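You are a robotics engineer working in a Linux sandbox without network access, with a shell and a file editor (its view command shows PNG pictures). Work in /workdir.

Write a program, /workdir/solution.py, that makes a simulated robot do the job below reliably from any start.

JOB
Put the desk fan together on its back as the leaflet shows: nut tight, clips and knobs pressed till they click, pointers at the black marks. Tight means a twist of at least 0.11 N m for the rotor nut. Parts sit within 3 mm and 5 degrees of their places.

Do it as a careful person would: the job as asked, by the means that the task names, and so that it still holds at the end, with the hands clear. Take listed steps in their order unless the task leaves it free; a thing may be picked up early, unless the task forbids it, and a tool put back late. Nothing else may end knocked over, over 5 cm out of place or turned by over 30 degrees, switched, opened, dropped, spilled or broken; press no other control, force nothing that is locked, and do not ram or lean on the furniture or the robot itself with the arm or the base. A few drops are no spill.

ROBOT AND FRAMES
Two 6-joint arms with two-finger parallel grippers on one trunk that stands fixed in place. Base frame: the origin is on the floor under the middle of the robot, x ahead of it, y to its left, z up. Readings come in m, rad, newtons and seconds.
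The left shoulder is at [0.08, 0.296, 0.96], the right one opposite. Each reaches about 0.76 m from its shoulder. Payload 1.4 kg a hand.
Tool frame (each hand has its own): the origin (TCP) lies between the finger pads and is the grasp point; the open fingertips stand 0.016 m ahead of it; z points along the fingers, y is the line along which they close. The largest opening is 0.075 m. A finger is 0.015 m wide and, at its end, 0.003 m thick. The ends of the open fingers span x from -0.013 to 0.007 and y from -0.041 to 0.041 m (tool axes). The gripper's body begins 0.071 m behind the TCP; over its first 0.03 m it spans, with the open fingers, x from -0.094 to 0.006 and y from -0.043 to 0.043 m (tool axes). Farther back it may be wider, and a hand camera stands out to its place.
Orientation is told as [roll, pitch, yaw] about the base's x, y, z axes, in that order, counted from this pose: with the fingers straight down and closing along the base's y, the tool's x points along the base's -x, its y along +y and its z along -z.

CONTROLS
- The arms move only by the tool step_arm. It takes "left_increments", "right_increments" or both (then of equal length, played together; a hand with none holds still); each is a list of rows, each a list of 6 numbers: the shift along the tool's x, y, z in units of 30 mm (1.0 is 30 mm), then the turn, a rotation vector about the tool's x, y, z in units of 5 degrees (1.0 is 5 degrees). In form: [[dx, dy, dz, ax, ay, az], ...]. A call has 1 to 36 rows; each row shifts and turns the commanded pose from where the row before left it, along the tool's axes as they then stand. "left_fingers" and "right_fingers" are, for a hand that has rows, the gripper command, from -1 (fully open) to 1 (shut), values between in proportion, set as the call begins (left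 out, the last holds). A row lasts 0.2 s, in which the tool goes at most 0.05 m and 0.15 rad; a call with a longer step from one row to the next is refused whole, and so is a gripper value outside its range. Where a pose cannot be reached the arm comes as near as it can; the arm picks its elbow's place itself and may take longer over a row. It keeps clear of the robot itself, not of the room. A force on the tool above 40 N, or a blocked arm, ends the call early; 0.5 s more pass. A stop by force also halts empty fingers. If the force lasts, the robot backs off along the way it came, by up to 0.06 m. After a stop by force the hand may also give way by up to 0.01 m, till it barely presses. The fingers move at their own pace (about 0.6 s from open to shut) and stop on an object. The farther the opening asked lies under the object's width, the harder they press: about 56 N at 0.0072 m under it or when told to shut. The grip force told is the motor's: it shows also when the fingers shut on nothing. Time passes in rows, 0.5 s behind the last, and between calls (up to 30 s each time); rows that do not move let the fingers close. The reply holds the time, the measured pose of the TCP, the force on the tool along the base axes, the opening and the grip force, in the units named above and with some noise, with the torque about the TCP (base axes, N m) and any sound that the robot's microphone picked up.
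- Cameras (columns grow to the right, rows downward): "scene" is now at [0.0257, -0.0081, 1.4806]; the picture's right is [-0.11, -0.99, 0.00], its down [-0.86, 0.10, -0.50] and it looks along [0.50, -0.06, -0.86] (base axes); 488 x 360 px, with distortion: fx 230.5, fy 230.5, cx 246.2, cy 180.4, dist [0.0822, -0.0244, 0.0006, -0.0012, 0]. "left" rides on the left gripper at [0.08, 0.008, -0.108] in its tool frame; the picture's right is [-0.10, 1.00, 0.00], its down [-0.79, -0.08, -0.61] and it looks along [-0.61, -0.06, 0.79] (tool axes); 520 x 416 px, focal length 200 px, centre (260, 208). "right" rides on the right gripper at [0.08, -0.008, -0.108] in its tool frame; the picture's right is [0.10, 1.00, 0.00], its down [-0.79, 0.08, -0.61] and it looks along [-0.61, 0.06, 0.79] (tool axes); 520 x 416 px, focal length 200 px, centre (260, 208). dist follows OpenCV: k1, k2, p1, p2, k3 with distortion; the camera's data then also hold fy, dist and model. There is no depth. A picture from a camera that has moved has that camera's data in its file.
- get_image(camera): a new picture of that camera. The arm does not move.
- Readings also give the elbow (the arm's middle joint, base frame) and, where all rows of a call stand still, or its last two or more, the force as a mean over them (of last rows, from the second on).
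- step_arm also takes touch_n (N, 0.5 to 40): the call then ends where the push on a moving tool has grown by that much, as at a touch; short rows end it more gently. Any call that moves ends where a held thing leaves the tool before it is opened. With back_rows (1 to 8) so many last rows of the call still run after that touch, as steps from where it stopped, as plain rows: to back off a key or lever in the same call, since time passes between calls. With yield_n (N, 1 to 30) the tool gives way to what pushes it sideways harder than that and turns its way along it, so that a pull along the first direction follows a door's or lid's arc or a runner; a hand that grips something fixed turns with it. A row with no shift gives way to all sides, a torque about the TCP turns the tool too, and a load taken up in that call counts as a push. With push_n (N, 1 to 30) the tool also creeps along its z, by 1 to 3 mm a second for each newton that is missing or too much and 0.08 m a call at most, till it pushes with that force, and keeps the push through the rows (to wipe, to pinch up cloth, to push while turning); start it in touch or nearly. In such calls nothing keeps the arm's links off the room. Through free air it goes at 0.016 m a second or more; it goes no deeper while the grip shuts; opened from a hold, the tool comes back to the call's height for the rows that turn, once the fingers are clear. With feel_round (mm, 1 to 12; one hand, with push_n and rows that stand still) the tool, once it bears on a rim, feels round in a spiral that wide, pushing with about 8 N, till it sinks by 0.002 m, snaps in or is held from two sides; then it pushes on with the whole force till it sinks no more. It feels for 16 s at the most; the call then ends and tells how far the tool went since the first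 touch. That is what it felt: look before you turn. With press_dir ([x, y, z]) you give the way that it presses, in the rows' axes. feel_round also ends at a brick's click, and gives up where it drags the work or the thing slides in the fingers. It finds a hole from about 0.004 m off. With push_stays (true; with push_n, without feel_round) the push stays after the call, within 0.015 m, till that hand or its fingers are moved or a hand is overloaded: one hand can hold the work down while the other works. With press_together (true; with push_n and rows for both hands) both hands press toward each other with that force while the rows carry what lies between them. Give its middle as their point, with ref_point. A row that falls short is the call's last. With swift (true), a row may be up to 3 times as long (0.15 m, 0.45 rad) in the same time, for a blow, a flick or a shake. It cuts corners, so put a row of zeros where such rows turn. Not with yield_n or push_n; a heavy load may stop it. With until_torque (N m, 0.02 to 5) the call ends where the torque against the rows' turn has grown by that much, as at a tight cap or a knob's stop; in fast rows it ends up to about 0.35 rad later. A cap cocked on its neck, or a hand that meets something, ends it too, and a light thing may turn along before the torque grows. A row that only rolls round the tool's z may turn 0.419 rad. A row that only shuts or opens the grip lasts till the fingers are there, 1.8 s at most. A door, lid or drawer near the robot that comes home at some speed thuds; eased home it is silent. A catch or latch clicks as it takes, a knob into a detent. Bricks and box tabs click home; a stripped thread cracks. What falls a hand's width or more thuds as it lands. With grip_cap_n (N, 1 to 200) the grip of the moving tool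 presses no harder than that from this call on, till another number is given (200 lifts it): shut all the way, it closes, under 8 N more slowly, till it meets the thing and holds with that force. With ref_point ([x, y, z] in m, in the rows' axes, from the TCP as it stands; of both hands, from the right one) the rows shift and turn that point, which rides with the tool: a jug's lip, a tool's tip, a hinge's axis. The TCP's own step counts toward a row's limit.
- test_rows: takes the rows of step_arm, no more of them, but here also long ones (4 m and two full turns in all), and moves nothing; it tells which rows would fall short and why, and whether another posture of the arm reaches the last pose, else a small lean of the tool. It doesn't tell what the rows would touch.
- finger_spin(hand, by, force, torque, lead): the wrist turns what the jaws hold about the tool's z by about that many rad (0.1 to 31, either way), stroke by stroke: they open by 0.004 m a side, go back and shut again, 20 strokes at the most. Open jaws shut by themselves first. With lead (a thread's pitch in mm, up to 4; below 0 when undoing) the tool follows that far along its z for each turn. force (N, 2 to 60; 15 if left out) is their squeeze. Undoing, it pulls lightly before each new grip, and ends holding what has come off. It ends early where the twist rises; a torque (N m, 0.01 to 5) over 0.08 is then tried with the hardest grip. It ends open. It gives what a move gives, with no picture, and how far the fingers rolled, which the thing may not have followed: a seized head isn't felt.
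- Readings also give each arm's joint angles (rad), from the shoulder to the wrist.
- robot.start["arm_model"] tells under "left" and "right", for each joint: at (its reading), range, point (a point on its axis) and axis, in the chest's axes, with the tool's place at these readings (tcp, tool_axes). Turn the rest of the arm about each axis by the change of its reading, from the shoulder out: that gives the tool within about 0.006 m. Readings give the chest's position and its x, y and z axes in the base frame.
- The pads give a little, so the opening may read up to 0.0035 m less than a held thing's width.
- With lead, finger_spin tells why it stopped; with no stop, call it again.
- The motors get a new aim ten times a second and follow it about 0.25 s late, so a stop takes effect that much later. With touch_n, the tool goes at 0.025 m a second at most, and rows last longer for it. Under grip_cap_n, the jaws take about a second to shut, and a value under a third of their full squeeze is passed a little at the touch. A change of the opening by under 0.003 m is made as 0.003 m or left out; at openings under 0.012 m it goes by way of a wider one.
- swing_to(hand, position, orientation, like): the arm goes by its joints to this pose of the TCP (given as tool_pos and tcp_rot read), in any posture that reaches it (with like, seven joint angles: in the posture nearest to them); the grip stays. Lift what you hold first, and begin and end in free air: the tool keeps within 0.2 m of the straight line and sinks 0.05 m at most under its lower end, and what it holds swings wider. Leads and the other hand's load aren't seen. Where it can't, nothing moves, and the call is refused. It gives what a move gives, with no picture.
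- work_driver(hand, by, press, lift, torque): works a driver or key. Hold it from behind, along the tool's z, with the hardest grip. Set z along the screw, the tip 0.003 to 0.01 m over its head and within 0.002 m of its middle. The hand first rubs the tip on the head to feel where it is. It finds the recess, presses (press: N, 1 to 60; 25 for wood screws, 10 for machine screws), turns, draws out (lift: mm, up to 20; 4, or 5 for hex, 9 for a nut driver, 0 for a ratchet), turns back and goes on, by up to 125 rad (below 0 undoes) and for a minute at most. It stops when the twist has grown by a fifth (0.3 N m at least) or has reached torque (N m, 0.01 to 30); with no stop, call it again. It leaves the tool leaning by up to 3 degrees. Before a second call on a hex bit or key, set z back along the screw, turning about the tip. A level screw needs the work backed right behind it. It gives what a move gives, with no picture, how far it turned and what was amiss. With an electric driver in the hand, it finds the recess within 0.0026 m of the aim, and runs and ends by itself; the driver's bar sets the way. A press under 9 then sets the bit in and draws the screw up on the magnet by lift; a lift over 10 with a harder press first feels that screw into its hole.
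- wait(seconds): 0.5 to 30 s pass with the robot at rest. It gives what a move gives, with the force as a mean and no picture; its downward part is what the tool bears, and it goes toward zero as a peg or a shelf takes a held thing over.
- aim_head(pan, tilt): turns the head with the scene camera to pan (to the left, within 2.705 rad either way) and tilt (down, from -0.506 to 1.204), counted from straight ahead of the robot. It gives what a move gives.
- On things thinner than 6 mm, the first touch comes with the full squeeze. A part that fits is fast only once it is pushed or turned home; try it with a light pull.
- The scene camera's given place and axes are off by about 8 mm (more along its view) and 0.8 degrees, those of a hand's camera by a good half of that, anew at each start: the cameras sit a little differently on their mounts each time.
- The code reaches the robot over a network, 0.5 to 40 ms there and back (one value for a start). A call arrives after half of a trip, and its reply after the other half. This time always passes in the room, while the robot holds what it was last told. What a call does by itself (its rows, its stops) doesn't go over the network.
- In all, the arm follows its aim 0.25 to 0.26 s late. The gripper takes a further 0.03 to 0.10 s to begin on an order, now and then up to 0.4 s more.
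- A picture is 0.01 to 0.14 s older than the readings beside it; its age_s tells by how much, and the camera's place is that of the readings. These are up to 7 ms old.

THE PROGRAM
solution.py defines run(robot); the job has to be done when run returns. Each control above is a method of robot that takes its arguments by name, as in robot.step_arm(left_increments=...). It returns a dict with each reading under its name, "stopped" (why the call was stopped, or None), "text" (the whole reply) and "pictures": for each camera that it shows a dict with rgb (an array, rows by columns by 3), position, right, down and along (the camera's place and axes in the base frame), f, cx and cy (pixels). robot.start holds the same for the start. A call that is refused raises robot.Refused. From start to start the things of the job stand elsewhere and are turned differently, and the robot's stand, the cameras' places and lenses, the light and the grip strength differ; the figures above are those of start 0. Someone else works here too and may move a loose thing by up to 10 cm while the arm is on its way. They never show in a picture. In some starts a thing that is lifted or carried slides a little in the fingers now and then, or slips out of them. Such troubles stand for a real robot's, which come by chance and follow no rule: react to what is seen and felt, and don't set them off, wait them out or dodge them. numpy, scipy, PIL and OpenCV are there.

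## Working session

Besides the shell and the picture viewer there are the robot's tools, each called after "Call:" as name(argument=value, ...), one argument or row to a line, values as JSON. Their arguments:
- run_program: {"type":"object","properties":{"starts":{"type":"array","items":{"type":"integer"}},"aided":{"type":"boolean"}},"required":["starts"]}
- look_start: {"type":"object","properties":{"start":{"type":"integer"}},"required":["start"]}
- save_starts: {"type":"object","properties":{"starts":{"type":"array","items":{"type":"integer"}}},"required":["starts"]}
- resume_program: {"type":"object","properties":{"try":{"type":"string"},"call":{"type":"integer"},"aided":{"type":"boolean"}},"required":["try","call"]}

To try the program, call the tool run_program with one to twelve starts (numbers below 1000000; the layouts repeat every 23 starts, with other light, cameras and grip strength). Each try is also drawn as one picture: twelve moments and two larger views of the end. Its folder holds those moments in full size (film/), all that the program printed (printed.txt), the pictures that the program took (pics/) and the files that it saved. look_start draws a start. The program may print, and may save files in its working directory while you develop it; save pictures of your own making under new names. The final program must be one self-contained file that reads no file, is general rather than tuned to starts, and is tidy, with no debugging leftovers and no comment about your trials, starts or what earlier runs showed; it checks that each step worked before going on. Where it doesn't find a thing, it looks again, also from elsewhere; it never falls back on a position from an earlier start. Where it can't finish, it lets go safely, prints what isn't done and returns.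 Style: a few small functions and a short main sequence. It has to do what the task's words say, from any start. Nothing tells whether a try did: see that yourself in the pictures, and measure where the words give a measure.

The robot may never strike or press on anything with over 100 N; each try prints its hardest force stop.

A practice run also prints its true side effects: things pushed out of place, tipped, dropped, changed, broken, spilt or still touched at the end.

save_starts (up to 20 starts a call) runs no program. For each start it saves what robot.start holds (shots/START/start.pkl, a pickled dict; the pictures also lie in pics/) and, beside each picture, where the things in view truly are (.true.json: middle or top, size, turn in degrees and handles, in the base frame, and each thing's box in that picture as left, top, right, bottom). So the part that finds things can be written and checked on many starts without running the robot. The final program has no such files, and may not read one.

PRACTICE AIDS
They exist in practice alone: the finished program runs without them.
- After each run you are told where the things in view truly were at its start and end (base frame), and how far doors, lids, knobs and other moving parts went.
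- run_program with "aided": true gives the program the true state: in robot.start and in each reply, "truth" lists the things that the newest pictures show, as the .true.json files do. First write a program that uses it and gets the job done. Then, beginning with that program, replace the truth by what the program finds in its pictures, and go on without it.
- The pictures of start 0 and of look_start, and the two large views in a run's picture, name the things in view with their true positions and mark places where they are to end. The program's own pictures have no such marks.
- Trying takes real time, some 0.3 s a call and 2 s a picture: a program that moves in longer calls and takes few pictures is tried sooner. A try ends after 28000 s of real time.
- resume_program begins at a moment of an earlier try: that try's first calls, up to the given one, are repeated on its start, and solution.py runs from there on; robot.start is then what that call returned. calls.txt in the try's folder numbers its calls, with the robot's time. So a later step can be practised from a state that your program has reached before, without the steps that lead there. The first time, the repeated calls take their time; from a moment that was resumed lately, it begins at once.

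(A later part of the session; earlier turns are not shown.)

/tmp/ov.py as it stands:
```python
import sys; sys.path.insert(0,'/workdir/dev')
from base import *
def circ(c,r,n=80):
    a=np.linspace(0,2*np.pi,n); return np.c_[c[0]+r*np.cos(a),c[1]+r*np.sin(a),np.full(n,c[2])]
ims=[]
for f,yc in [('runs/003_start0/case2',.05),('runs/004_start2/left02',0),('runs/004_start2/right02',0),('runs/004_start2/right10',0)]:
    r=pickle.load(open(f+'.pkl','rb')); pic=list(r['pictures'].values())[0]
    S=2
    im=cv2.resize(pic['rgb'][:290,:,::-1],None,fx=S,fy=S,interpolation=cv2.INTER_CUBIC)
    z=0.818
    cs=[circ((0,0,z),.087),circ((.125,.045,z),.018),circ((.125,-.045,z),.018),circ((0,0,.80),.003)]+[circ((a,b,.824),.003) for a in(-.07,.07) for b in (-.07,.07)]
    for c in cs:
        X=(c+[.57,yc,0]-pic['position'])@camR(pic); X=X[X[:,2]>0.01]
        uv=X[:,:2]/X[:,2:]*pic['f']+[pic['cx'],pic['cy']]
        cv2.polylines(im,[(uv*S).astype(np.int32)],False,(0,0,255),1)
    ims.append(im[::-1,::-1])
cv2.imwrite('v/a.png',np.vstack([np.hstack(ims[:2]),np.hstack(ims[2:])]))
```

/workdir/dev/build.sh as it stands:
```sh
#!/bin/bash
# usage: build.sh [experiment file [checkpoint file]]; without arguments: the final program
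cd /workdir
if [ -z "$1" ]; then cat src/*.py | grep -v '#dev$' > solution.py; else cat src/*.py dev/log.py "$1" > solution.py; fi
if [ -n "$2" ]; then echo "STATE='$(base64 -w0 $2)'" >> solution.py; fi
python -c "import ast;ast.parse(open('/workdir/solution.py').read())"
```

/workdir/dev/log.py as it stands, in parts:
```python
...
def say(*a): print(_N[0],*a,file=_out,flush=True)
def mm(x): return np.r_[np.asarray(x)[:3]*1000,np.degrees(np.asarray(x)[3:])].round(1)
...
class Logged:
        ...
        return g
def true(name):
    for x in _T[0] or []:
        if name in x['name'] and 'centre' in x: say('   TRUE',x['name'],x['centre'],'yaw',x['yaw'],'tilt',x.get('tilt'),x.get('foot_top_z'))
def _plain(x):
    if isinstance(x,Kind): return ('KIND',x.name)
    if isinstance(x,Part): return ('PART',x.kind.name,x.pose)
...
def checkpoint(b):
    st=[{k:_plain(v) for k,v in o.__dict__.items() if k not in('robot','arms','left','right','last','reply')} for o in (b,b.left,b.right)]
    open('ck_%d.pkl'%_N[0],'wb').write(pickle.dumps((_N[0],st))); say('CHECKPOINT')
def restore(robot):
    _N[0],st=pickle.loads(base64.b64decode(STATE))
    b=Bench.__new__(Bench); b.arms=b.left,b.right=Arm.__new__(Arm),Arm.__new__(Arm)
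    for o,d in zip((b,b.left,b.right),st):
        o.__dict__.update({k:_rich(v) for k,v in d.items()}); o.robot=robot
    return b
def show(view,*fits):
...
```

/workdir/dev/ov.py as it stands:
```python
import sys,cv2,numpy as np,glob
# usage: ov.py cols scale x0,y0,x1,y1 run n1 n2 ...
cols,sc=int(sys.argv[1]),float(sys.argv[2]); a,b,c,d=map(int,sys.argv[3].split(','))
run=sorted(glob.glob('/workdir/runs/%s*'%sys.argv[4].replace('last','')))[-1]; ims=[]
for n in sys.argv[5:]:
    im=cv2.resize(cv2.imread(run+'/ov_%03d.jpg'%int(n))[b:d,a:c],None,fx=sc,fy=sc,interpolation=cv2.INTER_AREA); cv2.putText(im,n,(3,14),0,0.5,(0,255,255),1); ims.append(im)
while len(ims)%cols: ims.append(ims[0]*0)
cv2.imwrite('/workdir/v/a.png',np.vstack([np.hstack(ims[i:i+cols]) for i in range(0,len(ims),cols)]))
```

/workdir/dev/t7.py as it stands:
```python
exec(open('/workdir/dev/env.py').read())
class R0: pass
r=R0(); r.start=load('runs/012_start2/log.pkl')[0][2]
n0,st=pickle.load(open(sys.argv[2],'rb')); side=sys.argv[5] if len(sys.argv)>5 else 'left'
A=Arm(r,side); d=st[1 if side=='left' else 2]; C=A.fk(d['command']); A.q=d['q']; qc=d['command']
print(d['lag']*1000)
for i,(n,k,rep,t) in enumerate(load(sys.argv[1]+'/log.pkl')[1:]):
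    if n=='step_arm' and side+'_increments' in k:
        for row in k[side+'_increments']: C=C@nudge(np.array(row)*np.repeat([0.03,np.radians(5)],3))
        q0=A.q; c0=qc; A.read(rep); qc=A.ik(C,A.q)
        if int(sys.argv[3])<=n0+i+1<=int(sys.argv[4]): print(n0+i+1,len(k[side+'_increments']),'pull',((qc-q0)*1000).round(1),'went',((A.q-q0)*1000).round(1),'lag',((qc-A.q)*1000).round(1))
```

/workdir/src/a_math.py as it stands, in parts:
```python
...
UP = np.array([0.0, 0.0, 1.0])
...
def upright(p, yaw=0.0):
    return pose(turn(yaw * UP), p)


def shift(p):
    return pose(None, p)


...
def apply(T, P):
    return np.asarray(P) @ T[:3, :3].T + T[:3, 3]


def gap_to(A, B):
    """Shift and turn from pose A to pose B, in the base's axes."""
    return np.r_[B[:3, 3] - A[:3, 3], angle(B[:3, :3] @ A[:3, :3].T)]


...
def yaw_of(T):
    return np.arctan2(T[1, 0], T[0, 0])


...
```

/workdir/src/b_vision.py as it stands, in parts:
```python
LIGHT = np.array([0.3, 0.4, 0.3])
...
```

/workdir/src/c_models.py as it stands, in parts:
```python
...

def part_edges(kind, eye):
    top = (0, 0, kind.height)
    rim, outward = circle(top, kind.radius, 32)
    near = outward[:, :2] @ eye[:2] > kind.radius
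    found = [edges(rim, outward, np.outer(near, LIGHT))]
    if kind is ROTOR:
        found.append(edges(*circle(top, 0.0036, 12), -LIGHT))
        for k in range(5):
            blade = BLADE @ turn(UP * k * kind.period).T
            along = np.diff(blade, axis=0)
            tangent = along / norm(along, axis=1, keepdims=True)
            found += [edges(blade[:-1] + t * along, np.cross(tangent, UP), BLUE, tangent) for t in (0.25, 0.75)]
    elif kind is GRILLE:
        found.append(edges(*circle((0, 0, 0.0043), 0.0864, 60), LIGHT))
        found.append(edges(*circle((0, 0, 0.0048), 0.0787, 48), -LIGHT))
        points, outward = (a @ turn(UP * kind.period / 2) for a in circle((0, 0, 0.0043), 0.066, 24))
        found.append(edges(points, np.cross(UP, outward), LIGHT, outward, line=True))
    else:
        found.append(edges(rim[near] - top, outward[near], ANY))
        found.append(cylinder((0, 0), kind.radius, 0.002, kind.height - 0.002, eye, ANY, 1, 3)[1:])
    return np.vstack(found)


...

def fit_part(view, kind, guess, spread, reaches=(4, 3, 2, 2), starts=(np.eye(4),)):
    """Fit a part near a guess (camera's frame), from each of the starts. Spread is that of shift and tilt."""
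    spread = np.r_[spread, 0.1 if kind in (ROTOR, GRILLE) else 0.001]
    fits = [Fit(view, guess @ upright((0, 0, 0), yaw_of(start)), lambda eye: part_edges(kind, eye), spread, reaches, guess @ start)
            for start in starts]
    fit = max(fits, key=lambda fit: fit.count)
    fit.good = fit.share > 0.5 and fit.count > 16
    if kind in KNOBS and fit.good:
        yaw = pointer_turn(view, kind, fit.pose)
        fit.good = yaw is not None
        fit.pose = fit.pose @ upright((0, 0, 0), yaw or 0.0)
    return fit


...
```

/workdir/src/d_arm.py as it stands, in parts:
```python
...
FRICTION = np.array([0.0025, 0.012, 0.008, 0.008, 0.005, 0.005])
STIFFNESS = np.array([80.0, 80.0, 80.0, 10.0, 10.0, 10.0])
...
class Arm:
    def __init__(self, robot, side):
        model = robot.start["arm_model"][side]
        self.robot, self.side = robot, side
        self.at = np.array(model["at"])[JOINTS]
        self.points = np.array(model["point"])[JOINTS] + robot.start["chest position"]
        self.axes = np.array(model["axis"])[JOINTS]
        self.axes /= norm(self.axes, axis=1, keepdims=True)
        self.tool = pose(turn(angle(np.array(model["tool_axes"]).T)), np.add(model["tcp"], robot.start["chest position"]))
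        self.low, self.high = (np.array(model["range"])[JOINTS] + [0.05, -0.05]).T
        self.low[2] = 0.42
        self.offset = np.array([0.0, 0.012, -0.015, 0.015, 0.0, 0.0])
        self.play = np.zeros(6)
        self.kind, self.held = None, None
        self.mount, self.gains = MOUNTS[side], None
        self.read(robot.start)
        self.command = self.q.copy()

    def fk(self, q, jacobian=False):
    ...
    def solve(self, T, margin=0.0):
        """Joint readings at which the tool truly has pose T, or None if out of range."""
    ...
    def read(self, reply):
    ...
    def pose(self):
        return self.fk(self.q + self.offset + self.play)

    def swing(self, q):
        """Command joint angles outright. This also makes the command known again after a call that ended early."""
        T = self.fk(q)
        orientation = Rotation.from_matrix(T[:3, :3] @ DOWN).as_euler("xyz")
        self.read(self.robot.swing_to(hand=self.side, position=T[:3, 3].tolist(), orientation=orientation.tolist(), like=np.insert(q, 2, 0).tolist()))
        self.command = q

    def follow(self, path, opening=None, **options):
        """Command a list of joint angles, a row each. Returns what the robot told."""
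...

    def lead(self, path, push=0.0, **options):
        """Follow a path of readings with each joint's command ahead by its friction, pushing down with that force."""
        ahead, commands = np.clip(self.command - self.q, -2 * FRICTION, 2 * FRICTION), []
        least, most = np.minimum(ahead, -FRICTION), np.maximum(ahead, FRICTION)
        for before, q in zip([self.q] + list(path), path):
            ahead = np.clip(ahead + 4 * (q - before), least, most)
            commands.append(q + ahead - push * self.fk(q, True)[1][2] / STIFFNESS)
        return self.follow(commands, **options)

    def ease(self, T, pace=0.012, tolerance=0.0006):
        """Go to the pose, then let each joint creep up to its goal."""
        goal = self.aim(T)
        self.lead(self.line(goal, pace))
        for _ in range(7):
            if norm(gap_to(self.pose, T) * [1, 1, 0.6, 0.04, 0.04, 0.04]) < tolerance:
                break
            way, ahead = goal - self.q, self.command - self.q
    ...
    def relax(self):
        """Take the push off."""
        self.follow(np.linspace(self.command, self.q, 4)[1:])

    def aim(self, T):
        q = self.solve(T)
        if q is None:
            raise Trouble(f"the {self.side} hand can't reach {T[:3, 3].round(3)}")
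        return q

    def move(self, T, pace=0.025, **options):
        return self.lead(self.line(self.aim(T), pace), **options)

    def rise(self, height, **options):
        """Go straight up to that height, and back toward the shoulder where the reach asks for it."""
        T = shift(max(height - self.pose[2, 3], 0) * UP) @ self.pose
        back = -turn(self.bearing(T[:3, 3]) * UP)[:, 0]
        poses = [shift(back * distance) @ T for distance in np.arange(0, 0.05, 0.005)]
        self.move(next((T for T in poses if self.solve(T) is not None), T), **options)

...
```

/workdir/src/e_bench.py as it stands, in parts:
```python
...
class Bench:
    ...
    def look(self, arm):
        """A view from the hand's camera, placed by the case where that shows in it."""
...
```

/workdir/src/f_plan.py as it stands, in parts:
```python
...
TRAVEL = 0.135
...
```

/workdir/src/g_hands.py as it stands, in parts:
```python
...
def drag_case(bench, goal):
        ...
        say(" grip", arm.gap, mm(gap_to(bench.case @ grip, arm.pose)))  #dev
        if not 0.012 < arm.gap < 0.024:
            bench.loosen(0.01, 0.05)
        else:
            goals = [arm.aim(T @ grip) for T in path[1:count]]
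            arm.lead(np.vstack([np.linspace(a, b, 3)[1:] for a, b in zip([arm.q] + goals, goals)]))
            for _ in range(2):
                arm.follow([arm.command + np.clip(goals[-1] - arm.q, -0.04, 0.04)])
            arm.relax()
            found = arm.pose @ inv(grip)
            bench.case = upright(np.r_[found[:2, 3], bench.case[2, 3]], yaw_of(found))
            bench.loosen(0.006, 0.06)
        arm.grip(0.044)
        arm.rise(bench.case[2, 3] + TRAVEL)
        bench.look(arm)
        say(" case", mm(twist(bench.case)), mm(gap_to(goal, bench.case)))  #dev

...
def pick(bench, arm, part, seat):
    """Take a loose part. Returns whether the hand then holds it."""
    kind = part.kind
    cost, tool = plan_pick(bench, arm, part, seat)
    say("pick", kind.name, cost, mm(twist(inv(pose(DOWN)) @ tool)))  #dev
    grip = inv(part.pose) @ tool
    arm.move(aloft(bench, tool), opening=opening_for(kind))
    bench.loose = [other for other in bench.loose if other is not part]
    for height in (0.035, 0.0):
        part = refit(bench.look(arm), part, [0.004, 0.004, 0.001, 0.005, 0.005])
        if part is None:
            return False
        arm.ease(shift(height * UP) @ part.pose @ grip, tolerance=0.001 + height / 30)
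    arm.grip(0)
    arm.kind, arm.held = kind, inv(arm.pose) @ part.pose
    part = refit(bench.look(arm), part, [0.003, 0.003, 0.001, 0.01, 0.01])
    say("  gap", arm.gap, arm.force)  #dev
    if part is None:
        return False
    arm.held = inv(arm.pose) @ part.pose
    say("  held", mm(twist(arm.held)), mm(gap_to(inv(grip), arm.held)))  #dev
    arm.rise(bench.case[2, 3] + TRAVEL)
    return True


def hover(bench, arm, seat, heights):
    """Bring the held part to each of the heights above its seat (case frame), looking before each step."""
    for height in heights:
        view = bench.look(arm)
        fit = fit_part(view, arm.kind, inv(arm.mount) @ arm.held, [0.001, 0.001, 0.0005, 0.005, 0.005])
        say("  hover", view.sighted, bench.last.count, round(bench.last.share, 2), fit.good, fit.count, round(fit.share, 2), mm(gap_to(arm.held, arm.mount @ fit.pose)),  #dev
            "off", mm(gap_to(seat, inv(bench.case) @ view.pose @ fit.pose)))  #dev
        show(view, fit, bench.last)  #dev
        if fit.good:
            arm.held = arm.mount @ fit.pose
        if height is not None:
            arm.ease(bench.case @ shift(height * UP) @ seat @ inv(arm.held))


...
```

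View /workdir/v/a.png

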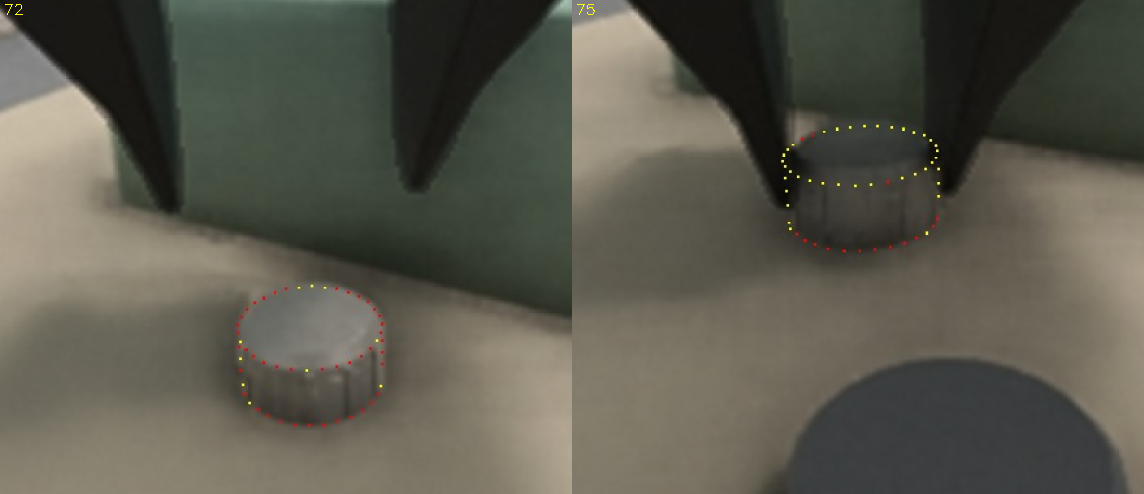

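```bash
cd /workdir && python - <<'EOF'
s=open('src/g_hands.py').read()
i=s.index("    arm.kind, arm.held = kind, inv(arm.pose) @ part.pose"); j=s.index("def hover(")
s=s[:i]+'''    arm.kind, arm.held = kind, inv(arm.pose) @ part.pose
    arm.held[1, 3] = 0
    say("  gap", arm.gap, arm.force, mm(gap_to(inv(grip), arm.held)))  #dev
    arm.rise(bench.case[2, 3] + TRAVEL)
    return holds(arm)


def holds(arm):
    return -0.0045 < arm.gap - 2 * arm.kind.radius < 0.003


'''+s[j:]
open('src/g_hands.py','w').write(s)
s=open('src/c_models.py').read()
s=s.replace("def part_edges(kind, eye):","def part_edges(kind, eye, lit=True):").replace("np.outer(near, LIGHT))]","np.outer(near * lit, LIGHT))]")
s=s.replace("starts=(np.eye(4),)):","starts=(np.eye(4),), lit=True):").replace("part_edges(kind, eye), spread","part_edges(kind, eye, lit), spread")
open('src/c_models.py','w').write(s)
s=open('src/g_hands.py').read()
s=s.replace("[0.001, 0.001, 0.0005, 0.005, 0.005])","[0.001, 0.001, 0.0005, 0.005, 0.005], lit=False)")
open('src/g_hands.py','w').write(s)
EOF
dev/build.sh dev/e10.py runs/014_start2/ck_64.pkl
```

```text
(no output)
```

Call:
resume_program(
  try="014_start2",
  call=64,
  aided=true,
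)

```text
start 2: the program ran to its end; ended at 118 s after 52 calls; force stops 0; side effects: bf nut is still touched; picture: runs/016_start2/film.png
truly, at the start (base frame, m): fan rotor middle [0.649, 0.211, 0.76], turned -90.0 degrees; front grille middle [0.645, -0.22, 0.758], turned -90.0 degrees; rotor nut middle [0.535, 0.15, 0.755], turned 180.0 degrees; grille clip middle [0.51, -0.15, 0.754], turned 180.0 degrees; grille clip middle [0.495, -0.215, 0.754], turned 180.0 degrees; grille clip middle [0.604, -0.409, 0.746], turned -69.0 degrees; grille clip middle [0.49, 0.21, 0.754], turned 180.0 degrees; speed knob middle [0.535, 0.275, 0.756], turned -55.0 degrees; timer knob middle [0.475, 0.275, 0.756], turned -55.0 degrees; room door lever middle [0.338, -0.684, 1.021], turned to -0.0 degrees (shut 0.0, open 40.0); yellow t-shirt middle [0.593, 0.46, 0.792], its own corners (two of the hem, then the upper outer ends) [[0.704, 0.485, 0.795], [0.701, 0.41, 0.789], [0.621, 0.393, 0.791], [0.624, 0.523, 0.792]], the middle of its top edge [0.705, 0.462, 0.791], 27% lying open; folded t-shirt middle [0.613, 0.452, 0.771], turned -89.0 degrees; folded t-shirt middle [0.611, 0.455, 0.75], turned -91.0 degrees
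truly, at the end (base frame, m): fan rotor middle [0.486, 0.005, 0.782], turned -92.0 degrees; front grille middle [0.645, -0.22, 0.758], turned -90.0 degrees; rotor nut middle [0.488, 0.002, 0.81], turned 136.0 degrees; grille clip middle [0.51, -0.15, 0.754], turned 180.0 degrees; grille clip middle [0.495, -0.215, 0.754], turned 180.0 degrees; grille clip middle [0.604, -0.409, 0.746], turned -69.0 degrees; grille clip middle [0.49, 0.21, 0.754], turned 180.0 degrees; speed knob middle [0.535, 0.275, 0.756], turned -55.0 degrees; desk fan case middle [0.512, 0.008, 0.786], turned -90.0 degrees; drying board middle [0.595, 0.0, 0.744], turned -90.0 degrees
truly, parts that move: room door lever turns from 0 (shut) to 40 (open) degrees: -0 at the start, -0 to -0 on the way, -0 at the end
```

```bash
cd /workdir && cat $(ls -d runs/* | tail -1)/dbg.txt
```

```text
68    TRUE fan rotor [0.486, 0.005, 0.782] yaw -92.0 tilt 0 [0.77, 0.794]
68 pick nut 1.3714791039242205 [-526.5  157.2 -763.9   15.   -30.1   51.9]
70   refit True 47 0.89 [-1.6  4.   0.1 -0.   0.  -0. ]
71    ease 0 [-0.9  0.8  0.6 -0.   0.2  0.1]
72   refit True 45 0.85 [-1.   0.7  0.9 -0.   0.  -0. ]
74    ease 1 [-0.4  0.2 -0.2 -0.2 -0.1 -0.1]
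75   gap 0.0265 [ 0.8 -0.7  0.5] [ 2.1  0.  -0.8  0.3  0.6 -0.3]
76    TRUE rotor nut [0.534, 0.151, 0.865] yaw -179.0 tilt 0 [0.857, 0.872]
78   hover True 255 0.94 True 19 0.58 [-1.3 -0.1  0.   0.   0.  -0. ] off [-1.1  3.4 68.8  0.5  0.  -0.4]
86    ease 6 [ 0.4 -0.3  0.6 -0.  -0.2  0. ]
87   hover True 261 0.91 True 21 0.64 [ 0.2  0.1 -0.1  0.   0.  -0. ] off [ 2.4  0.2 30.7 -0.1 -0.1  0.3]
95    ease 6 [ 0.2  0.9 -0.4 -0.1  0.   0.1]
96   hover True 249 0.87 True 20 0.61 [ 0.2 -0.1 -0.1  0.   0.  -0. ] off [ 0.4  0.2 14.9 -0.  -0.   0. ]
104    ease 6 [ 3.1 -2.2  2.3 -0.5 -0.6  0.1]
105   hover True 250 0.88 True 18 0.55 [-0.  -0.  -0.1  0.   0.  -0. ] off [ 3.9 -2.1 15.6 -0.4 -0.6  0.1]
105    TRUE rotor nut [0.493, 0.004, 0.815] yaw -164.0 tilt 1 [0.807, 0.823]
105    TRUE desk fan case [0.512, 0.008, 0.786] yaw -90.0 tilt 0 [0.748, 0.824]
105 CHECKPOINT
106 down [ 1.6 -2.   9.6 -0.6 -0.7  0.1] [ 0.8 -0.5  2.6] [ 0.09  0.08 -0.01] 0.0265
107 2 [ 1.7 -1.2  8.9 -0.5 -0.7  0.1] [-0.8  0.9  6.4] [0.07 0.09 0.  ] 0.0265
107    TRUE rotor nut [0.492, 0.004, 0.81] yaw -164.0 tilt 1 [0.803, 0.818]
108 4 [ 0.6 -1.5  8.  -0.3 -0.6 -0. ] [-0.9  1.5  6.5] [ 0.06  0.06 -0.01] 0.0265
108    TRUE rotor nut [0.492, 0.004, 0.81] yaw -164.0 tilt 1 [0.803, 0.818]
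109 6 [ 1.2 -0.3  7.3 -0.4 -0.7 -0. ] [ 2.5 -2.1 11.4] [0.1  0.1  0.07] 0.0265
109    TRUE rotor nut [0.492, 0.004, 0.81] yaw -164.0 tilt 2 [0.803, 0.818]
110   hover True 241 0.85 True 21 0.64 [ 0.2 -0.  -0.1  0.   0.  -0. ] off [ 2.9 -1.4 10.7 -0.6 -1.   0. ]
110    TRUE rotor nut [0.492, 0.004, 0.81] yaw -164.0 tilt 2 [0.803, 0.818]
110 CHECKPOINT
110 head -38.623848030029016 -34.097466664219034 33.80075307034075
111 turn [  2.3  -2.3  10.6  -0.6  -1.2 -11.5] [-4.6  0.7  6.6] [ 0.03 -0.03  0.07] 0.0265
111    TRUE rotor nut [0.491, 0.003, 0.81] yaw -176.0 tilt 2 [0.803, 0.818]
112 turn [  2.5  -2.8  10.7  -0.8  -1.1 -23.6] [-4.8  2.   6.9] [ 0.   -0.03  0.1 ] 0.0265
112    TRUE rotor nut [0.491, 0.002, 0.81] yaw 172.0 tilt 2 [0.803, 0.818]
113 turn [  2.3  -3.5  10.6  -1.1  -1.  -35.6] [-4.1  1.   6.9] [ 0.03 -0.03  0.1 ] 0.0265
113    TRUE rotor nut [0.49, 0.001, 0.81] yaw 160.0 tilt 2 [0.803, 0.818]
114 turn [  1.9  -3.7  10.4  -1.4  -0.8 -47.7] [-4.6  1.5  6.9] [ 0.03 -0.04  0.11] 0.0265
114    TRUE rotor nut [0.489, 0.001, 0.81] yaw 148.0 tilt 2 [0.803, 0.818]
115 turn [  1.4  -4.   10.7  -1.7  -0.6 -59.6] [-0.9 -1.1  5.7] [ 0.03 -0.04  0.04] 0.0265
115    TRUE rotor nut [0.488, 0.002, 0.81] yaw 136.0 tilt 2 [0.803, 0.818]
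116   hover True 225 0.9 True 19 0.58 [ 0.   0.1 -0.2  0.   0.  -0. ] off [  1.7  -3.1  10.8  -1.4  -0.5 -59.4]
116    TRUE rotor nut [0.488, 0.002, 0.81] yaw 136.0 tilt 2 [0.803, 0.818]
116    TRUE fan rotor [0.486, 0.005, 0.782] yaw -92.0 tilt 0 [0.77, 0.794]
116    TRUE desk fan case [0.512, 0.008, 0.786] yaw -90.0 tilt 0 [0.748, 0.824]
116 CHECKPOINT
```

```bash
cd /workdir && sed -i "s/^print(d\['lag'\]\*1000)//" dev/t7.py && python dev/t7.py runs/016_start2 runs/014_start2/ck_64.pkl 79 104
```

```text
79 4 pull [   8.3   73.1   70.6 -137.3    3.2   19.7] went [   4.6   55.9   71.1 -132.1    1.3   12. ] lag [ 3.7 17.1 -0.6 -5.2  1.9  7.6]
80 1 pull [ -2.3  24.  -13.4   7.6   1.3   5.4] went [-3.5 11.8 -1.4  3.6  0.1  0.5] lag [  1.2  12.3 -12.    4.1   1.3   4.8]
81 1 pull [  4.3 -13.8 -20.4   2.9   0.9   3.4] went [ 2.9 -1.6 -9.4  6.  -0.5 -1. ] lag [  1.4 -12.3 -11.   -3.1   1.4   4.3]
82 1 pull [  1.  -19.1   7.  -11.5   1.    3. ] went [ 0.   0.3 -0.2 -3.2  0.1  0. ] lag [  1.  -19.5   7.2  -8.3   0.9   3. ]
83 1 pull [  0.7 -26.6  10.7 -13.1   0.6   2.1] went [-1.1 -9.9  8.6 -9.6 -0.5 -1. ] lag [  1.8 -16.7   2.1  -3.5   1.2   3.1]
84 1 pull [  3.1  11.7 -11.1  10.8   0.8   2.2] went [ 0.3  2.5  2.   2.5 -1.9  0.3] lag [  2.8   9.3 -13.    8.3   2.7   1.9]
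85 1 pull [  3.8  13.1 -22.5  13.1   1.9   1.3] went [ 1.   0.2 -5.5  3.2  1.6  0.8] lag [  2.8  13.  -17.    9.9   0.3   0.5]
86 1 pull [  2.   16.6 -21.    6.9   0.2   0.4] went [ 0.2  0.9 -2.9 -0.9  1.2  0.1] lag [  1.7  15.8 -18.1   7.8  -1.    0.2]
88 2 pull [  4.9  37.   34.1 -53.5   0.8  -8.1] went [  1.5  18.1  39.9 -54.9   1.   -1.2] lag [ 3.5 18.9 -5.8  1.4 -0.2 -6.9]
89 1 pull [  2.4  25.2 -20.8  14.2  -0.1  -4.8] went [-1.4  8.4 -2.1  1.8 -1.8 -1.1] lag [  3.8  16.9 -18.6  12.4   1.7  -3.7]
90 1 pull [  5.9 -11.  -31.5  21.2   1.2  -2.6] went [  0.9  -2.1 -11.   12.2  -0.6  -0.9] lag [  4.9  -8.9 -20.5   9.    1.8  -1.7]
91 1 pull [  6.  -12.5 -14.4  -9.4   1.2  -1.2] went [  0.6   1.3 -10.    0.5  -0.6   0.4] lag [  5.5 -13.7  -4.4 -10.    1.8  -1.6]
92 1 pull [  3.8 -18.6  14.1 -16.3   5.1  -1.1] went [ 1.4 -1.3  8.7 -9.4  2.8  1.1] lag [  2.4 -17.2   5.4  -6.9   2.3  -2.3]
93 1 pull [ -2.7 -20.7   3.8   9.    1.6  -1.6] went [-4.  -5.2  6.3  6.  -1.2 -1.6] lag [  1.3 -15.6  -2.5   3.1   2.8   0. ]
94 1 pull [  4.5  10.7 -10.5   2.1   2.    0. ] went [ 3.4  2.8 -1.7  2.5  1.9  2.9] lag [ 1.   7.9 -8.8 -0.4  0.1 -2.9]
95 1 pull [ -2.1   5.5 -14.2  -9.1   0.1  -2. ] went [-2.9 -0.3  0.1 -8.4 -3.1 -3.3] lag [  0.8   5.9 -14.2  -0.7   3.2   1.3]
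97 1 pull [ 1.8 16.3  0.9 -9.9  1.6  1.7] went [-0.3  0.7  1.4 -4.3  0.6  2.2] lag [ 2.1 15.5 -0.5 -5.6  1.  -0.5]
98 1 pull [ 1.5 20.9 -7.9  7.2  0.7 -0.3] went [ 0.4  4.6 -0.6  1.  -1.  -1.3] lag [ 1.1 16.3 -7.3  6.2  1.7  1. ]
99 1 pull [ -2.3  -8.3 -11.1   4.4   1.2   0.7] went [-2.4 -0.4 -1.   1.4  0.3  0.5] lag [  0.1  -7.8 -10.1   3.    0.8   0.2]
100 1 pull [  3.1  -5.5 -12.8   2.1   0.6   0.1] went [ 3.5 -1.3 -3.5 -0.1  0.8 -0.4] lag [-0.4 -4.2 -9.3  2.2 -0.2  0.6]
101 1 pull [-3.4 -3.   6.8  1.5 -0.1  0.4] went [-2.8 -1.1 12.  -8.   1.6  1. ] lag [-0.6 -1.9 -5.2  9.5 -1.8 -0.6]
102 1 pull [  2.4   9.  -16.4  18.8  -1.2  -0.4] went [ 0.8  2.3 -2.1  5.7 -2.7 -0.9] lag [  1.6   6.6 -14.3  13.    1.5   0.5]
103 1 pull [  1.1   4.6 -23.4  16.6   1.    0.3] went [ 0.4 -0.9 -4.3  5.2  2.2  0.3] lag [  0.7   5.6 -19.1  11.4  -1.2   0. ]
104 1 pull [  0.5   3.9 -23.9  -7.7  -0.8   0. ] went [ -0.5   0.9  -8.8 -12.1  -1.5   0.2] lag [  1.    3.  -15.1   4.4   0.7  -0.2]
```

```bash
cd /workdir && cat > dev/e11.py <<'EOF'
def run(robot):
    robot=Logged(robot); b=restore(robot); L,R=b.arms
    L.move(shift(0.05*UP)@L.pose); L.swing(L.q); q0=L.q.copy()
    def rep(t): say(t,'cmd',((L.command-q0)*1000).round(0),'q',((L.q-q0)*1000).round(1),mm(gap_to(L.fk(q0),L.fk(L.q)))[:3])
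    for i in range(5): L.follow([q0]); rep('hold')
    A=np.array([0.4,1,-1,0.8,0.6,0.6])
    for a in list(np.arange(3,31,3))+[30,30,30]+list(np.arange(27,-31,-3))+[-30,-30,0,0]:
        L.follow([q0+A*a/1000]); rep('')
EOF
dev/build.sh dev/e11.py runs/016_start2/ck_105.pkl
```

```text
(no output)
```

Call:
resume_program(
  try="016_start2",
  call=105,
)

```text
start 2: the program ran to its end; ended at 141 s after 44 calls; force stops 0; side effects: bf nut is still touched; picture: runs/017_start2/film.png
truly, at the start (base frame, m): fan rotor middle [0.649, 0.211, 0.76], turned -90.0 degrees; front grille middle [0.645, -0.22, 0.758], turned -90.0 degrees; rotor nut middle [0.535, 0.15, 0.755], turned 180.0 degrees; grille clip middle [0.51, -0.15, 0.754], turned 180.0 degrees; grille clip middle [0.495, -0.215, 0.754], turned 180.0 degrees; grille clip middle [0.604, -0.409, 0.746], turned -69.0 degrees; grille clip middle [0.49, 0.21, 0.754], turned 180.0 degrees; speed knob middle [0.535, 0.275, 0.756], turned -55.0 degrees; timer knob middle [0.475, 0.275, 0.756], turned -55.0 degrees; room door lever middle [0.338, -0.684, 1.021], turned to -0.0 degrees (shut 0.0, open 40.0); yellow t-shirt middle [0.593, 0.46, 0.792], its own corners (two of the hem, then the upper outer ends) [[0.704, 0.485, 0.795], [0.701, 0.41, 0.789], [0.621, 0.393, 0.791], [0.624, 0.523, 0.792]], the middle of its top edge [0.705, 0.462, 0.791], 27% lying open; folded t-shirt middle [0.613, 0.452, 0.771], turned -89.0 degrees; folded t-shirt middle [0.611, 0.455, 0.75], turned -91.0 degrees
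truly, at the end (base frame, m): fan rotor middle [0.486, 0.005, 0.782], turned -92.0 degrees; front grille middle [0.645, -0.22, 0.758], turned -90.0 degrees; rotor nut middle [0.491, 0.008, 0.862], turned -164.0 degrees; grille clip middle [0.51, -0.15, 0.754], turned 180.0 degrees; grille clip middle [0.495, -0.215, 0.754], turned 180.0 degrees; grille clip middle [0.604, -0.409, 0.746], turned -69.0 degrees; grille clip middle [0.49, 0.21, 0.754], turned 180.0 degrees; speed knob middle [0.535, 0.275, 0.756], turned -55.0 degrees; timer knob middle [0.475, 0.275, 0.756], turned -55.0 degrees; desk fan case middle [0.512, 0.008, 0.786], turned -90.0 degrees; drying board middle [0.595, 0.0, 0.744], turned -90.0 degrees
truly, parts that move: room door lever turns from 0 (shut) to 40 (open) degrees: -0 at the start, -0 to -0 on the way, -0 at the end
```

```bash
cd /workdir && cat $(ls -d runs/* | tail -1)/dbg.txt | sed 's/  */ /g' | cut -c5-
```

```text
hold cmd [0. 0. 0. 0. 0. 0.] q [ 0.5 -0. -0.3 0.3 0.3 0.4] [-0.1 -0.2 0.1]
hold cmd [0. 0. 0. 0. 0. 0.] q [ 0.6 -0.3 0.1 0.2 0.3 0.5] [-0.2 -0.2 0.1]
hold cmd [0. 0. 0. 0. 0. 0.] q [ 0.6 -0.3 0.1 0.2 0.3 0.5] [-0.2 -0.2 0.1]
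hold cmd [0. 0. 0. 0. 0. 0.] q [ 0.4 -0.6 0.5 -0. 0.2 0.3] [-0.2 -0.1 0.1]
hold cmd [0. 0. 0. 0. 0. 0.] q [ 0.4 -0.4 0.7 -0.3 0.2 0.3] [-0.2 -0.1 -0. ]
cmd [ 1. 3. -3. 2. 2. 2.] q [ 0.4 -0.4 0.7 -0.3 0.2 0.3] [-0.2 -0.1 -0. ]
cmd [ 2. 6. -6. 5. 4. 4.] q [ 1.2 -0.3 1. -0.7 0.7 1. ] [-0.4 -0.4 -0.1]
cmd [ 4. 9. -9. 7. 5. 5.] q [ 0.9 0.1 -4.3 11. 0.1 1.7] [-1.3 0.2 0.3]
cmd [ 5. 12. -12. 10. 7. 7.] q [ 2.2 -0. -3.7 10.6 1.8 2.7] [-1.6 -0.1 0.2]
cmd [ 6. 15. -15. 12. 9. 9.] q [ 3.6 0.8 -3.5 9.5 3. 3. ] [-1.8 -0.6 -0.2]
cmd [ 7. 18. -18. 14. 11. 11.] q [ 4.8 2. -3.6 10.4 9.2 4.8] [-1.8 -0.2 -0.9]
cmd [ 8. 21. -21. 17. 13. 13.] q [ 4.9 1.6 -3.4 9.7 8.2 3.3] [-1.8 -0.4 -0.7]
cmd [ 10. 24. -24. 19. 14. 14.] q [ 4.3 7.5 -6.6 10.5 7.2 7.8] [-1.6 -0.6 -2.6]
cmd [ 11. 27. -27. 22. 16. 16.] q [ 6.9 18.3 -21.1 17. 11.7 11.6] [-0.4 -2.3 -3.7]
cmd [ 12. 30. -30. 24. 18. 18.] q [ 7.1 18.4 -21.6 17.5 11.8 11.8] [-0.4 -2.4 -3.6]
cmd [ 12. 30. -30. 24. 18. 18.] q [ 7.3 18.6 -22. 17.6 11.9 11.9] [-0.4 -2.5 -3.6]
cmd [ 12. 30. -30. 24. 18. 18.] q [ 7.3 18.6 -22. 17.6 11.9 11.9] [-0.4 -2.5 -3.6]
cmd [ 12. 30. -30. 24. 18. 18.] q [ 7.4 18.8 -22.3 17.7 12. 12.1] [-0.4 -2.6 -3.6]
cmd [ 11. 27. -27. 22. 16. 16.] q [ 7.3 19.1 -22.8 17.8 11.9 12. ] [-0.3 -2.6 -3.6]
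cmd [ 10. 24. -24. 19. 14. 14.] q [ 6.6 18.6 -25.7 21.3 11.5 11.4] [ 0. -2.4 -2.7]
cmd [ 8. 21. -21. 17. 13. 13.] q [ 5.9 19. -24.6 16.9 10.6 9.9] [ 0.7 -2.5 -2.8]
cmd [ 7. 18. -18. 14. 11. 11.] q [ 6.5 18.9 -24. 16.4 11. 10.4] [ 0.5 -2.7 -2.9]
cmd [ 6. 15. -15. 12. 9. 9.] q [ 6.5 18.9 -24. 16.4 11. 10.4] [ 0.5 -2.7 -2.9]
cmd [ 5. 12. -12. 10. 7. 7.] q [ 5.4 18.7 -23.7 16.2 11.5 11.2] [ 0.8 -2.2 -2.9]
cmd [ 4. 9. -9. 7. 5. 5.] q [ 3.4 18.6 -22. 14.9 9.2 7.8] [ 1.1 -1.4 -3.3]
cmd [ 2. 6. -6. 5. 4. 4.] q [ 4.3 18.2 -21.7 15. 9.7 8.6] [ 0.8 -1.7 -3.2]
cmd [ 1. 3. -3. 2. 2. 2.] q [ 3.1 16.9 -5. 2.5 9.6 8.5] [-0.6 -0.1 -7. ]
cmd [0. 0. 0. 0. 0. 0.] q [ 1.8 17.1 -5.5 3. 7.7 5.8] [-0.3 0.3 -7. ]
cmd [-1. -3. 3. -2. -2. -2.] q [ 1.4 16.6 -4.3 1.4 6.9 4.6] [-0.2 0.4 -7. ]
cmd [-2. -6. 6. -5. -4. -4.] q [ 1.4 16.6 -4.3 1.4 6.9 4.6] [-0.2 0.4 -7. ]
cmd [-4. -9. 9. -7. -5. -5.] q [ 1.2 12. 3. -5.5 5. 6.1] [-0.6 0.3 -6.5]
cmd [ -5. -12. 12. -10. -7. -7.] q [ 0.6 8.1 4.4 -2.9 5.1 4.7] [-0.9 1. -5.3]
cmd [ -6. -15. 15. -12. -9. -9.] q [-0.1 3.9 6.3 -3.5 4.8 4.1] [-0.8 1.3 -3.8]
cmd [ -7. -18. 18. -14. -11. -11.] q [ -3.4 -1.8 16.9 -11.5 -5.3 -6. ] [-1.3 2.2 -3.7]
cmd [ -8. -21. 21. -17. -13. -13.] q [ -3.3 -1.4 15.9 -10.1 -4.1 -4.4] [-1.3 2.3 -3.7]
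cmd [-10. -24. 24. -19. -14. -14.] q [ -3.5 -1.6 16.2 -10.2 -4.2 -4.5] [-1.3 2.4 -3.7]
cmd [-11. -27. 27. -22. -16. -16.] q [-5.5 -4.2 15.5 -8.7 -5.4 -6.2] [-0.7 3.1 -2.3]
cmd [-12. -30. 30. -24. -18. -18.] q [ -8.1 -10.1 22.7 -15.9 -10.8 -8.3] [-0.5 3.6 -1.1]
cmd [-12. -30. 30. -24. -18. -18.] q [ -8.3 -10.3 23. -16. -10.9 -8.4] [-0.5 3.7 -1.1]
cmd [-12. -30. 30. -24. -18. -18.] q [ -8.3 -10.4 22.8 -15.6 -10.9 -8.4] [-0.5 3.7 -1. ]
cmd [0. 0. 0. 0. 0. 0.] q [-2.2 -9. 16.1 -6.9 -4.3 -1.8] [-1.8 1.8 -0.3]
cmd [0. 0. 0. 0. 0. 0.] q [-3. -8.8 16.2 -7.3 -6.7 -2.4] [-1.8 1.8 -0.4]
```

```bash
cd /workdir && cat > dev/e12.py <<'EOF'
def run(robot):
    robot=Logged(robot); b=restore(robot); L,R=b.arms
    seat=shift([0,0,0.046])@upright((0,0,0),yaw_of(inv(b.case)@L.pose@L.held))
    def rep(t): say(t,mm(gap_to(b.case@seat,L.pose@L.held)),L.force,L.moment,L.gap); true('nut')
    L.move(b.case@shift([0,0,0.025])@seat@inv(L.held))
    L.move(b.case@shift([0,0,0.007])@seat@inv(L.held),0.008); rep('down')
    r=L.follow([L.command]*3,push_n=8,feel_round=6,press_dir=(L.pose[:3,:3].T@-UP).tolist()); say(r['text']); rep('felt')
    hover(b,L,seat,[None]); true('nut'); true('case')
    checkpoint(b)
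    for k in range(4):
        P=L.pose@L.held; axis=shift(P[:3,3]); 
        path=[L.solve(axis@upright((0,0,0),-a)@inv(axis)@L.pose) for a in np.radians([4,8,12])]
        if any(q is None for q in path): break
        L.lead(path,4); rep('turn')
    hover(b,L,seat,[None]); true('nut'); true('fan rotor'); true('case')
    checkpoint(b)
EOF
dev/build.sh dev/e12.py runs/016_start2/ck_105.pkl
```

```text
(no output)
```

Call:
resume_program(
  try="016_start2",
  call=105,
  aided=true,
)

```text
start 2: the program ran to its end; ended at 121 s after 10 calls; force stops 0; side effects: bf nut is still touched; picture: runs/018_start2/film.png
truly, at the start (base frame, m): fan rotor middle [0.649, 0.211, 0.76], turned -90.0 degrees; front grille middle [0.645, -0.22, 0.758], turned -90.0 degrees; rotor nut middle [0.535, 0.15, 0.755], turned 180.0 degrees; grille clip middle [0.51, -0.15, 0.754], turned 180.0 degrees; grille clip middle [0.495, -0.215, 0.754], turned 180.0 degrees; grille clip middle [0.604, -0.409, 0.746], turned -69.0 degrees; grille clip middle [0.49, 0.21, 0.754], turned 180.0 degrees; speed knob middle [0.535, 0.275, 0.756], turned -55.0 degrees; timer knob middle [0.475, 0.275, 0.756], turned -55.0 degrees; room door lever middle [0.338, -0.684, 1.021], turned to -0.0 degrees (shut 0.0, open 40.0); yellow t-shirt middle [0.593, 0.46, 0.792], its own corners (two of the hem, then the upper outer ends) [[0.704, 0.485, 0.795], [0.701, 0.41, 0.789], [0.621, 0.393, 0.791], [0.624, 0.523, 0.792]], the middle of its top edge [0.705, 0.462, 0.791], 27% lying open; folded t-shirt middle [0.613, 0.452, 0.771], turned -89.0 degrees; folded t-shirt middle [0.611, 0.455, 0.75], turned -91.0 degrees
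truly, at the end (base frame, m): fan rotor middle [0.484, 0.008, 0.782], turned -93.0 degrees; front grille middle [0.645, -0.22, 0.758], turned -90.0 degrees; rotor nut middle [0.489, -0.005, 0.802], turned 148.0 degrees; grille clip middle [0.51, -0.15, 0.754], turned 180.0 degrees; grille clip middle [0.495, -0.215, 0.754], turned 180.0 degrees; grille clip middle [0.604, -0.409, 0.746], turned -69.0 degrees; grille clip middle [0.49, 0.21, 0.754], turned 180.0 degrees; speed knob middle [0.535, 0.275, 0.756], turned -55.0 degrees; timer knob middle [0.475, 0.275, 0.756], turned -55.0 degrees; desk fan case middle [0.509, 0.011, 0.786], turned -91.0 degrees; drying board middle [0.595, 0.0, 0.744], turned -90.0 degrees
truly, parts that move: room door lever turns from 0 (shut) to 40 (open) degrees: -0 at the start, -0 to -0 on the way, -0 at the end
```

```bash
cd /workdir && cat $(ls -d runs/* | tail -1)/dbg.txt | sed 's/  */ /g'
```

```text
107 down [ 1.1 -0.2 9.6 -0.2 -0.3 0. ] [-1. -0.5 3.2] [0.04 0.08 0.06] 0.0265
107 TRUE rotor nut [0.491, 0.005, 0.81] yaw -164.0 tilt 1 [0.803, 0.818]
108 STOPPED stopped in row 3 (left hand): it sank and bears again, or is held from two sides; the commanded pose is now the measured one
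109 t: 115.5
left_tool_pos: [0.4884, -0.0009, 0.8216]
left_tcp_rot: [-0.095, -0.683, -0.569]
left_force: [-0.5, 0.3, 0.9]
left_mean force: [-0.84, 0.69, 7.74]
left_moment: [-0.02, 0.0, 0.01]
left_finger_gap: 0.0265
left_grasp_force: 53.1
left_joint angles: [0.585, 0.693, 0.0, 1.651, 0.115, 1.487, 0.012]
left_elbow: [0.2171, 0.1961, 1.1632]
right_tool_pos: [0.3349, -0.3635, 0.9974]
right_tcp_rot: [0.002, -0.213, 0.032]
right_force: [-0.2, 0.5, -0.3]
right_mean force: [0.93, -0.02, 0.18]
right_moment: [0.0, 0.02, 0.02]
right_finger_gap: 0.075
right_grasp_force: 0.0
right_joint angles: [-0.222, 0.01, 0.0, 1.73, 1.196, 1.517, -0.248]
right_elbow: [0.0821, -0.3051, 1.2242]
left joints allow a turn about the tool's z of: [2.094, -2.094]
the left tool went since the first touch: [-0.0009, -0.0005, -0.0085]
chest position: [-0.0002, -0.0002, 0.9601]
chest axes: [[1.0, 0.0, 0.0], [0.0, 1.0, 0.0], [0.0, 0.0, 1.0]]
head pan, tilt: [-0.002, 0.85]
stopped in row 3 (left hand): it sank and bears again, or is held from two sides; the commanded pose is now the measured one
109 felt [ 6.8 -7.2 2.6 -2.4 -3.6 -0.1] [-0.4 0.3 0.5] [0. 0.02 0. ] 0.0265
109 TRUE rotor nut [0.497, 0.0, 0.803] yaw -164.0 tilt 4 [0.794, 0.811]
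110 hover True 157 0.58 False 14 0.42 [-0.3 0.2 0. 0. 0. -0. ] off [11.5 -9.7 3. -2.5 -3.7 -0. ]
110 TRUE rotor nut [0.497, 0.0, 0.803] yaw -164.0 tilt 4 [0.794, 0.811]
110 TRUE desk fan case [0.509, 0.011, 0.786] yaw -91.0 tilt 0 [0.748, 0.824]
110 CHECKPOINT
111 turn [ 8. -8.7 -0. -2.4 -3. -11.8] [-6. 2.1 4.6] [ 0. -0.02 0.15] 0.0265
111 TRUE rotor nut [0.495, -0.002, 0.802] yaw -176.0 tilt 4 [0.794, 0.811]
112 turn [ 6.8 -10. -0.8 -2.9 -2.6 -23.6] [-4.4 1.1 4.5] [ 0.01 -0.03 0.07] 0.0265
112 TRUE rotor nut [0.493, -0.003, 0.802] yaw 172.0 tilt 4 [0.794, 0.811]
113 turn [ 5.3 -10.9 -0.8 -3.5 -1.8 -35.5] [-4. 0.1 5.4] [ 0.04 -0.07 0.07] 0.0265
113 TRUE rotor nut [0.491, -0.004, 0.802] yaw 160.0 tilt 4 [0.794, 0.81]
114 turn [ 3.3 -11.4 -1.4 -3.8 -1.2 -47.5] [-7.2 2.2 5.4] [ 0.06 -0.02 0.08] 0.0265
114 TRUE rotor nut [0.489, -0.005, 0.802] yaw 148.0 tilt 4 [0.794, 0.81]
115 hover False 135 0.55 False 16 0.48 [-0.2 0. -0.1 0. -0. -0. ] off [ 2.5 -10.3 0.9 -3.9 -1.2 -47.5]
115 TRUE rotor nut [0.489, -0.005, 0.802] yaw 148.0 tilt 4 [0.794, 0.81]
115 TRUE fan rotor [0.484, 0.008, 0.782] yaw -93.0 tilt 0 [0.77, 0.794]
115 TRUE desk fan case [0.509, 0.011, 0.786] yaw -91.0 tilt 0 [0.748, 0.824]
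115 CHECKPOINT
```

```bash
cd /workdir && python dev/ov.py 3 1.0 580,540,980,900 016 78 96 110
```

```text
(no output)
```

View /workdir/v/a.png

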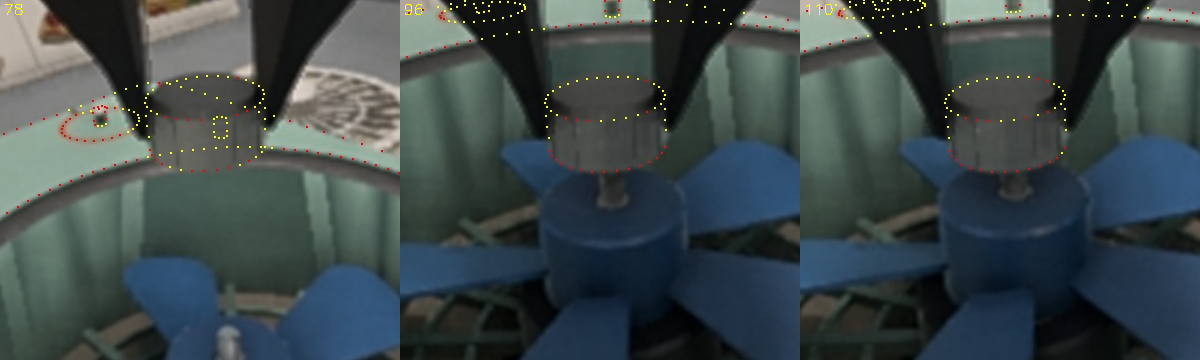

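```bash
cd /workdir && python - <<'EOF'
s=open('src/d_arm.py').read()
i=s.index("    def lead(self"); j=s.index("    def aim(self")
s=s[:i]+'''    def lead(self, path, push=0.0, **options):
        """Follow a path of readings with each joint's command ahead by its friction, pushing down with that force."""
        ahead, commands = np.clip(self.command - self.q - self.bend, -1.3 * FRICTION, 1.3 * FRICTION), []
        least, most = np.minimum(ahead, -FRICTION), np.maximum(ahead, FRICTION)
        for before, q in zip([self.q] + list(path), path):
            ahead = np.clip(ahead + 6 * (q - before), least, most)
            self.bend = -push * self.fk(q, True)[1][2] / STIFFNESS
            commands.append(q + ahead + self.bend)
        return self.follow(commands, **options)

    def press(self, force, rows=3):
        """Push straight down with that force. The soft joints are commanded to where they then give way to."""
        self.bend = -force * self.fk(self.q, True)[1][2] / STIFFNESS
        return self.follow(np.linspace(self.command, self.q + self.bend, rows + 1)[1:])

'''+s[j:]
s=s.replace("        self.play = np.zeros(6)\n","        self.play, self.bend = np.zeros((2, 6))\n")
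s=s.replace("        self.command = q\n","        self.command, self.bend = q, np.zeros(6)\n")
open('src/d_arm.py','w').write(s)
s=open('src/g_hands.py').read()
s=s.replace("arm.relax()","arm.press(0)")
s=s.replace("arm.ease(shift(height * UP) @ part.pose @ grip, tolerance=0.001 + height / 30)","arm.move(shift(height * UP) @ part.pose @ grip, 0.015 if height else 0.008)")
s=s.replace("arm.ease(bench.case @ shift(height * UP) @ seat @ inv(arm.held))","arm.move(bench.case @ shift(height * UP) @ seat @ inv(arm.held), 0.012)")
s+='''

def lower(bench, arm, T):
    """Set the held part down lightly on the pose T (case frame), and tell how it then stands."""
    arm.move(bench.case @ shift(0.012 * UP) @ T @ inv(arm.held), 0.012)
    arm.move(bench.case @ shift(-0.004 * UP) @ T @ inv(arm.held), 0.005)
    say("  landed", mm(gap_to(T, inv(bench.case) @ arm.pose @ arm.held)), arm.force)  #dev
    arm.press(4, 1)
    view = bench.look(arm)
    say("  lowered", view.sighted, mm(gap_to(T, inv(bench.case) @ arm.pose @ arm.held)), arm.force)  #dev
    return view


def gauge(bench, arm, rest):
    """Stand the held part on the peg beside its hole. At that known height the camera tells just how it lies in the hand."""
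    view = lower(bench, arm, shift(0.007 * (rest @ inv(arm.held))[:3, 1]) @ rest)
    eye, part = inv(bench.case) @ view.pose, inv(bench.case) @ arm.pose @ arm.held
    ray = part[:3, 3] - eye[:3, 3]
    guess = shift(ray * (rest[2, 3] - part[2, 3]) / ray[2]) @ part
    fit = fit_part(view, arm.kind, inv(eye) @ guess, [0.002, 0.002, 0.00005, 0.005, 0.005], lit=False)
    show(view, fit, bench.last)  #dev
    say("  gauge", fit.good, fit.count, round(fit.share, 2), mm(gap_to(part, eye @ fit.pose)), mm(gap_to(rest, eye @ fit.pose)))  #dev
    if fit.good:
        arm.held = arm.mount @ fit.pose
    arm.move(shift(0.012 * UP) @ arm.pose, 0.012)
'''
open('src/g_hands.py','w').write(s)
s=open('dev/log.py').read()
s=s.replace("o.robot=robot","o.robot=robot; o.__dict__.setdefault('bend',np.zeros(6))")
s=s.replace("def true(name):\n    for x in _T[0] or []:\n","def true(name):\n    c=[x for x in _T[0] or [] if 'case' in x['name']]\n    W=upright(np.r_[c[0]['centre'][:2],0.748],np.radians(c[0]['yaw']+90))@shift([-0.025,0,0]) if c else np.eye(4)\n    for x in _T[0] or []:\n")
s=s.replace("x.get('foot_top_z'))","x.get('foot_top_z'),'rel',(apply(inv(W),x['centre'])*1000).round(1))")
open('dev/log.py','w').write(s)
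EOF
cat > dev/e12.py <<'EOF'
def run(robot):
    robot=Logged(robot); b=restore(robot); L,R=b.arms
    rest=shift([0,0,0.055])@upright((0,0,0),yaw_of(inv(b.case)@L.pose@L.held))
    def rep(t): say(t,mm(gap_to(b.case@rest,L.pose@L.held)),L.force,L.moment,L.gap); true('nut')
    gauge(b,L,rest); true('nut')
    for i in range(6):
        lower(b,L,rest); true('nut')
        if gap_to(b.case@rest,L.pose@L.held)[2]<-0.001: break
        L.move(shift(0.012*UP)@L.pose,0.012)
    else: lower(b,L,rest); true('nut')
    checkpoint(b)
    for k in range(4):
        P=L.pose@L.held; axis=shift(P[:3,3]); 
        path=[L.solve(axis@upright((0,0,0),-a)@inv(axis)@L.pose) for a in np.radians([4,8,12,16])]
        if any(q is None for q in path): break
        L.lead(path,4); rep('turn')
    hover(b,L,rest,[None]); true('nut'); true('fan rotor'); true('case')
    checkpoint(b)
EOF
dev/build.sh dev/e12.py runs/016_start2/ck_105.pkl
```

```text
(no output)
```

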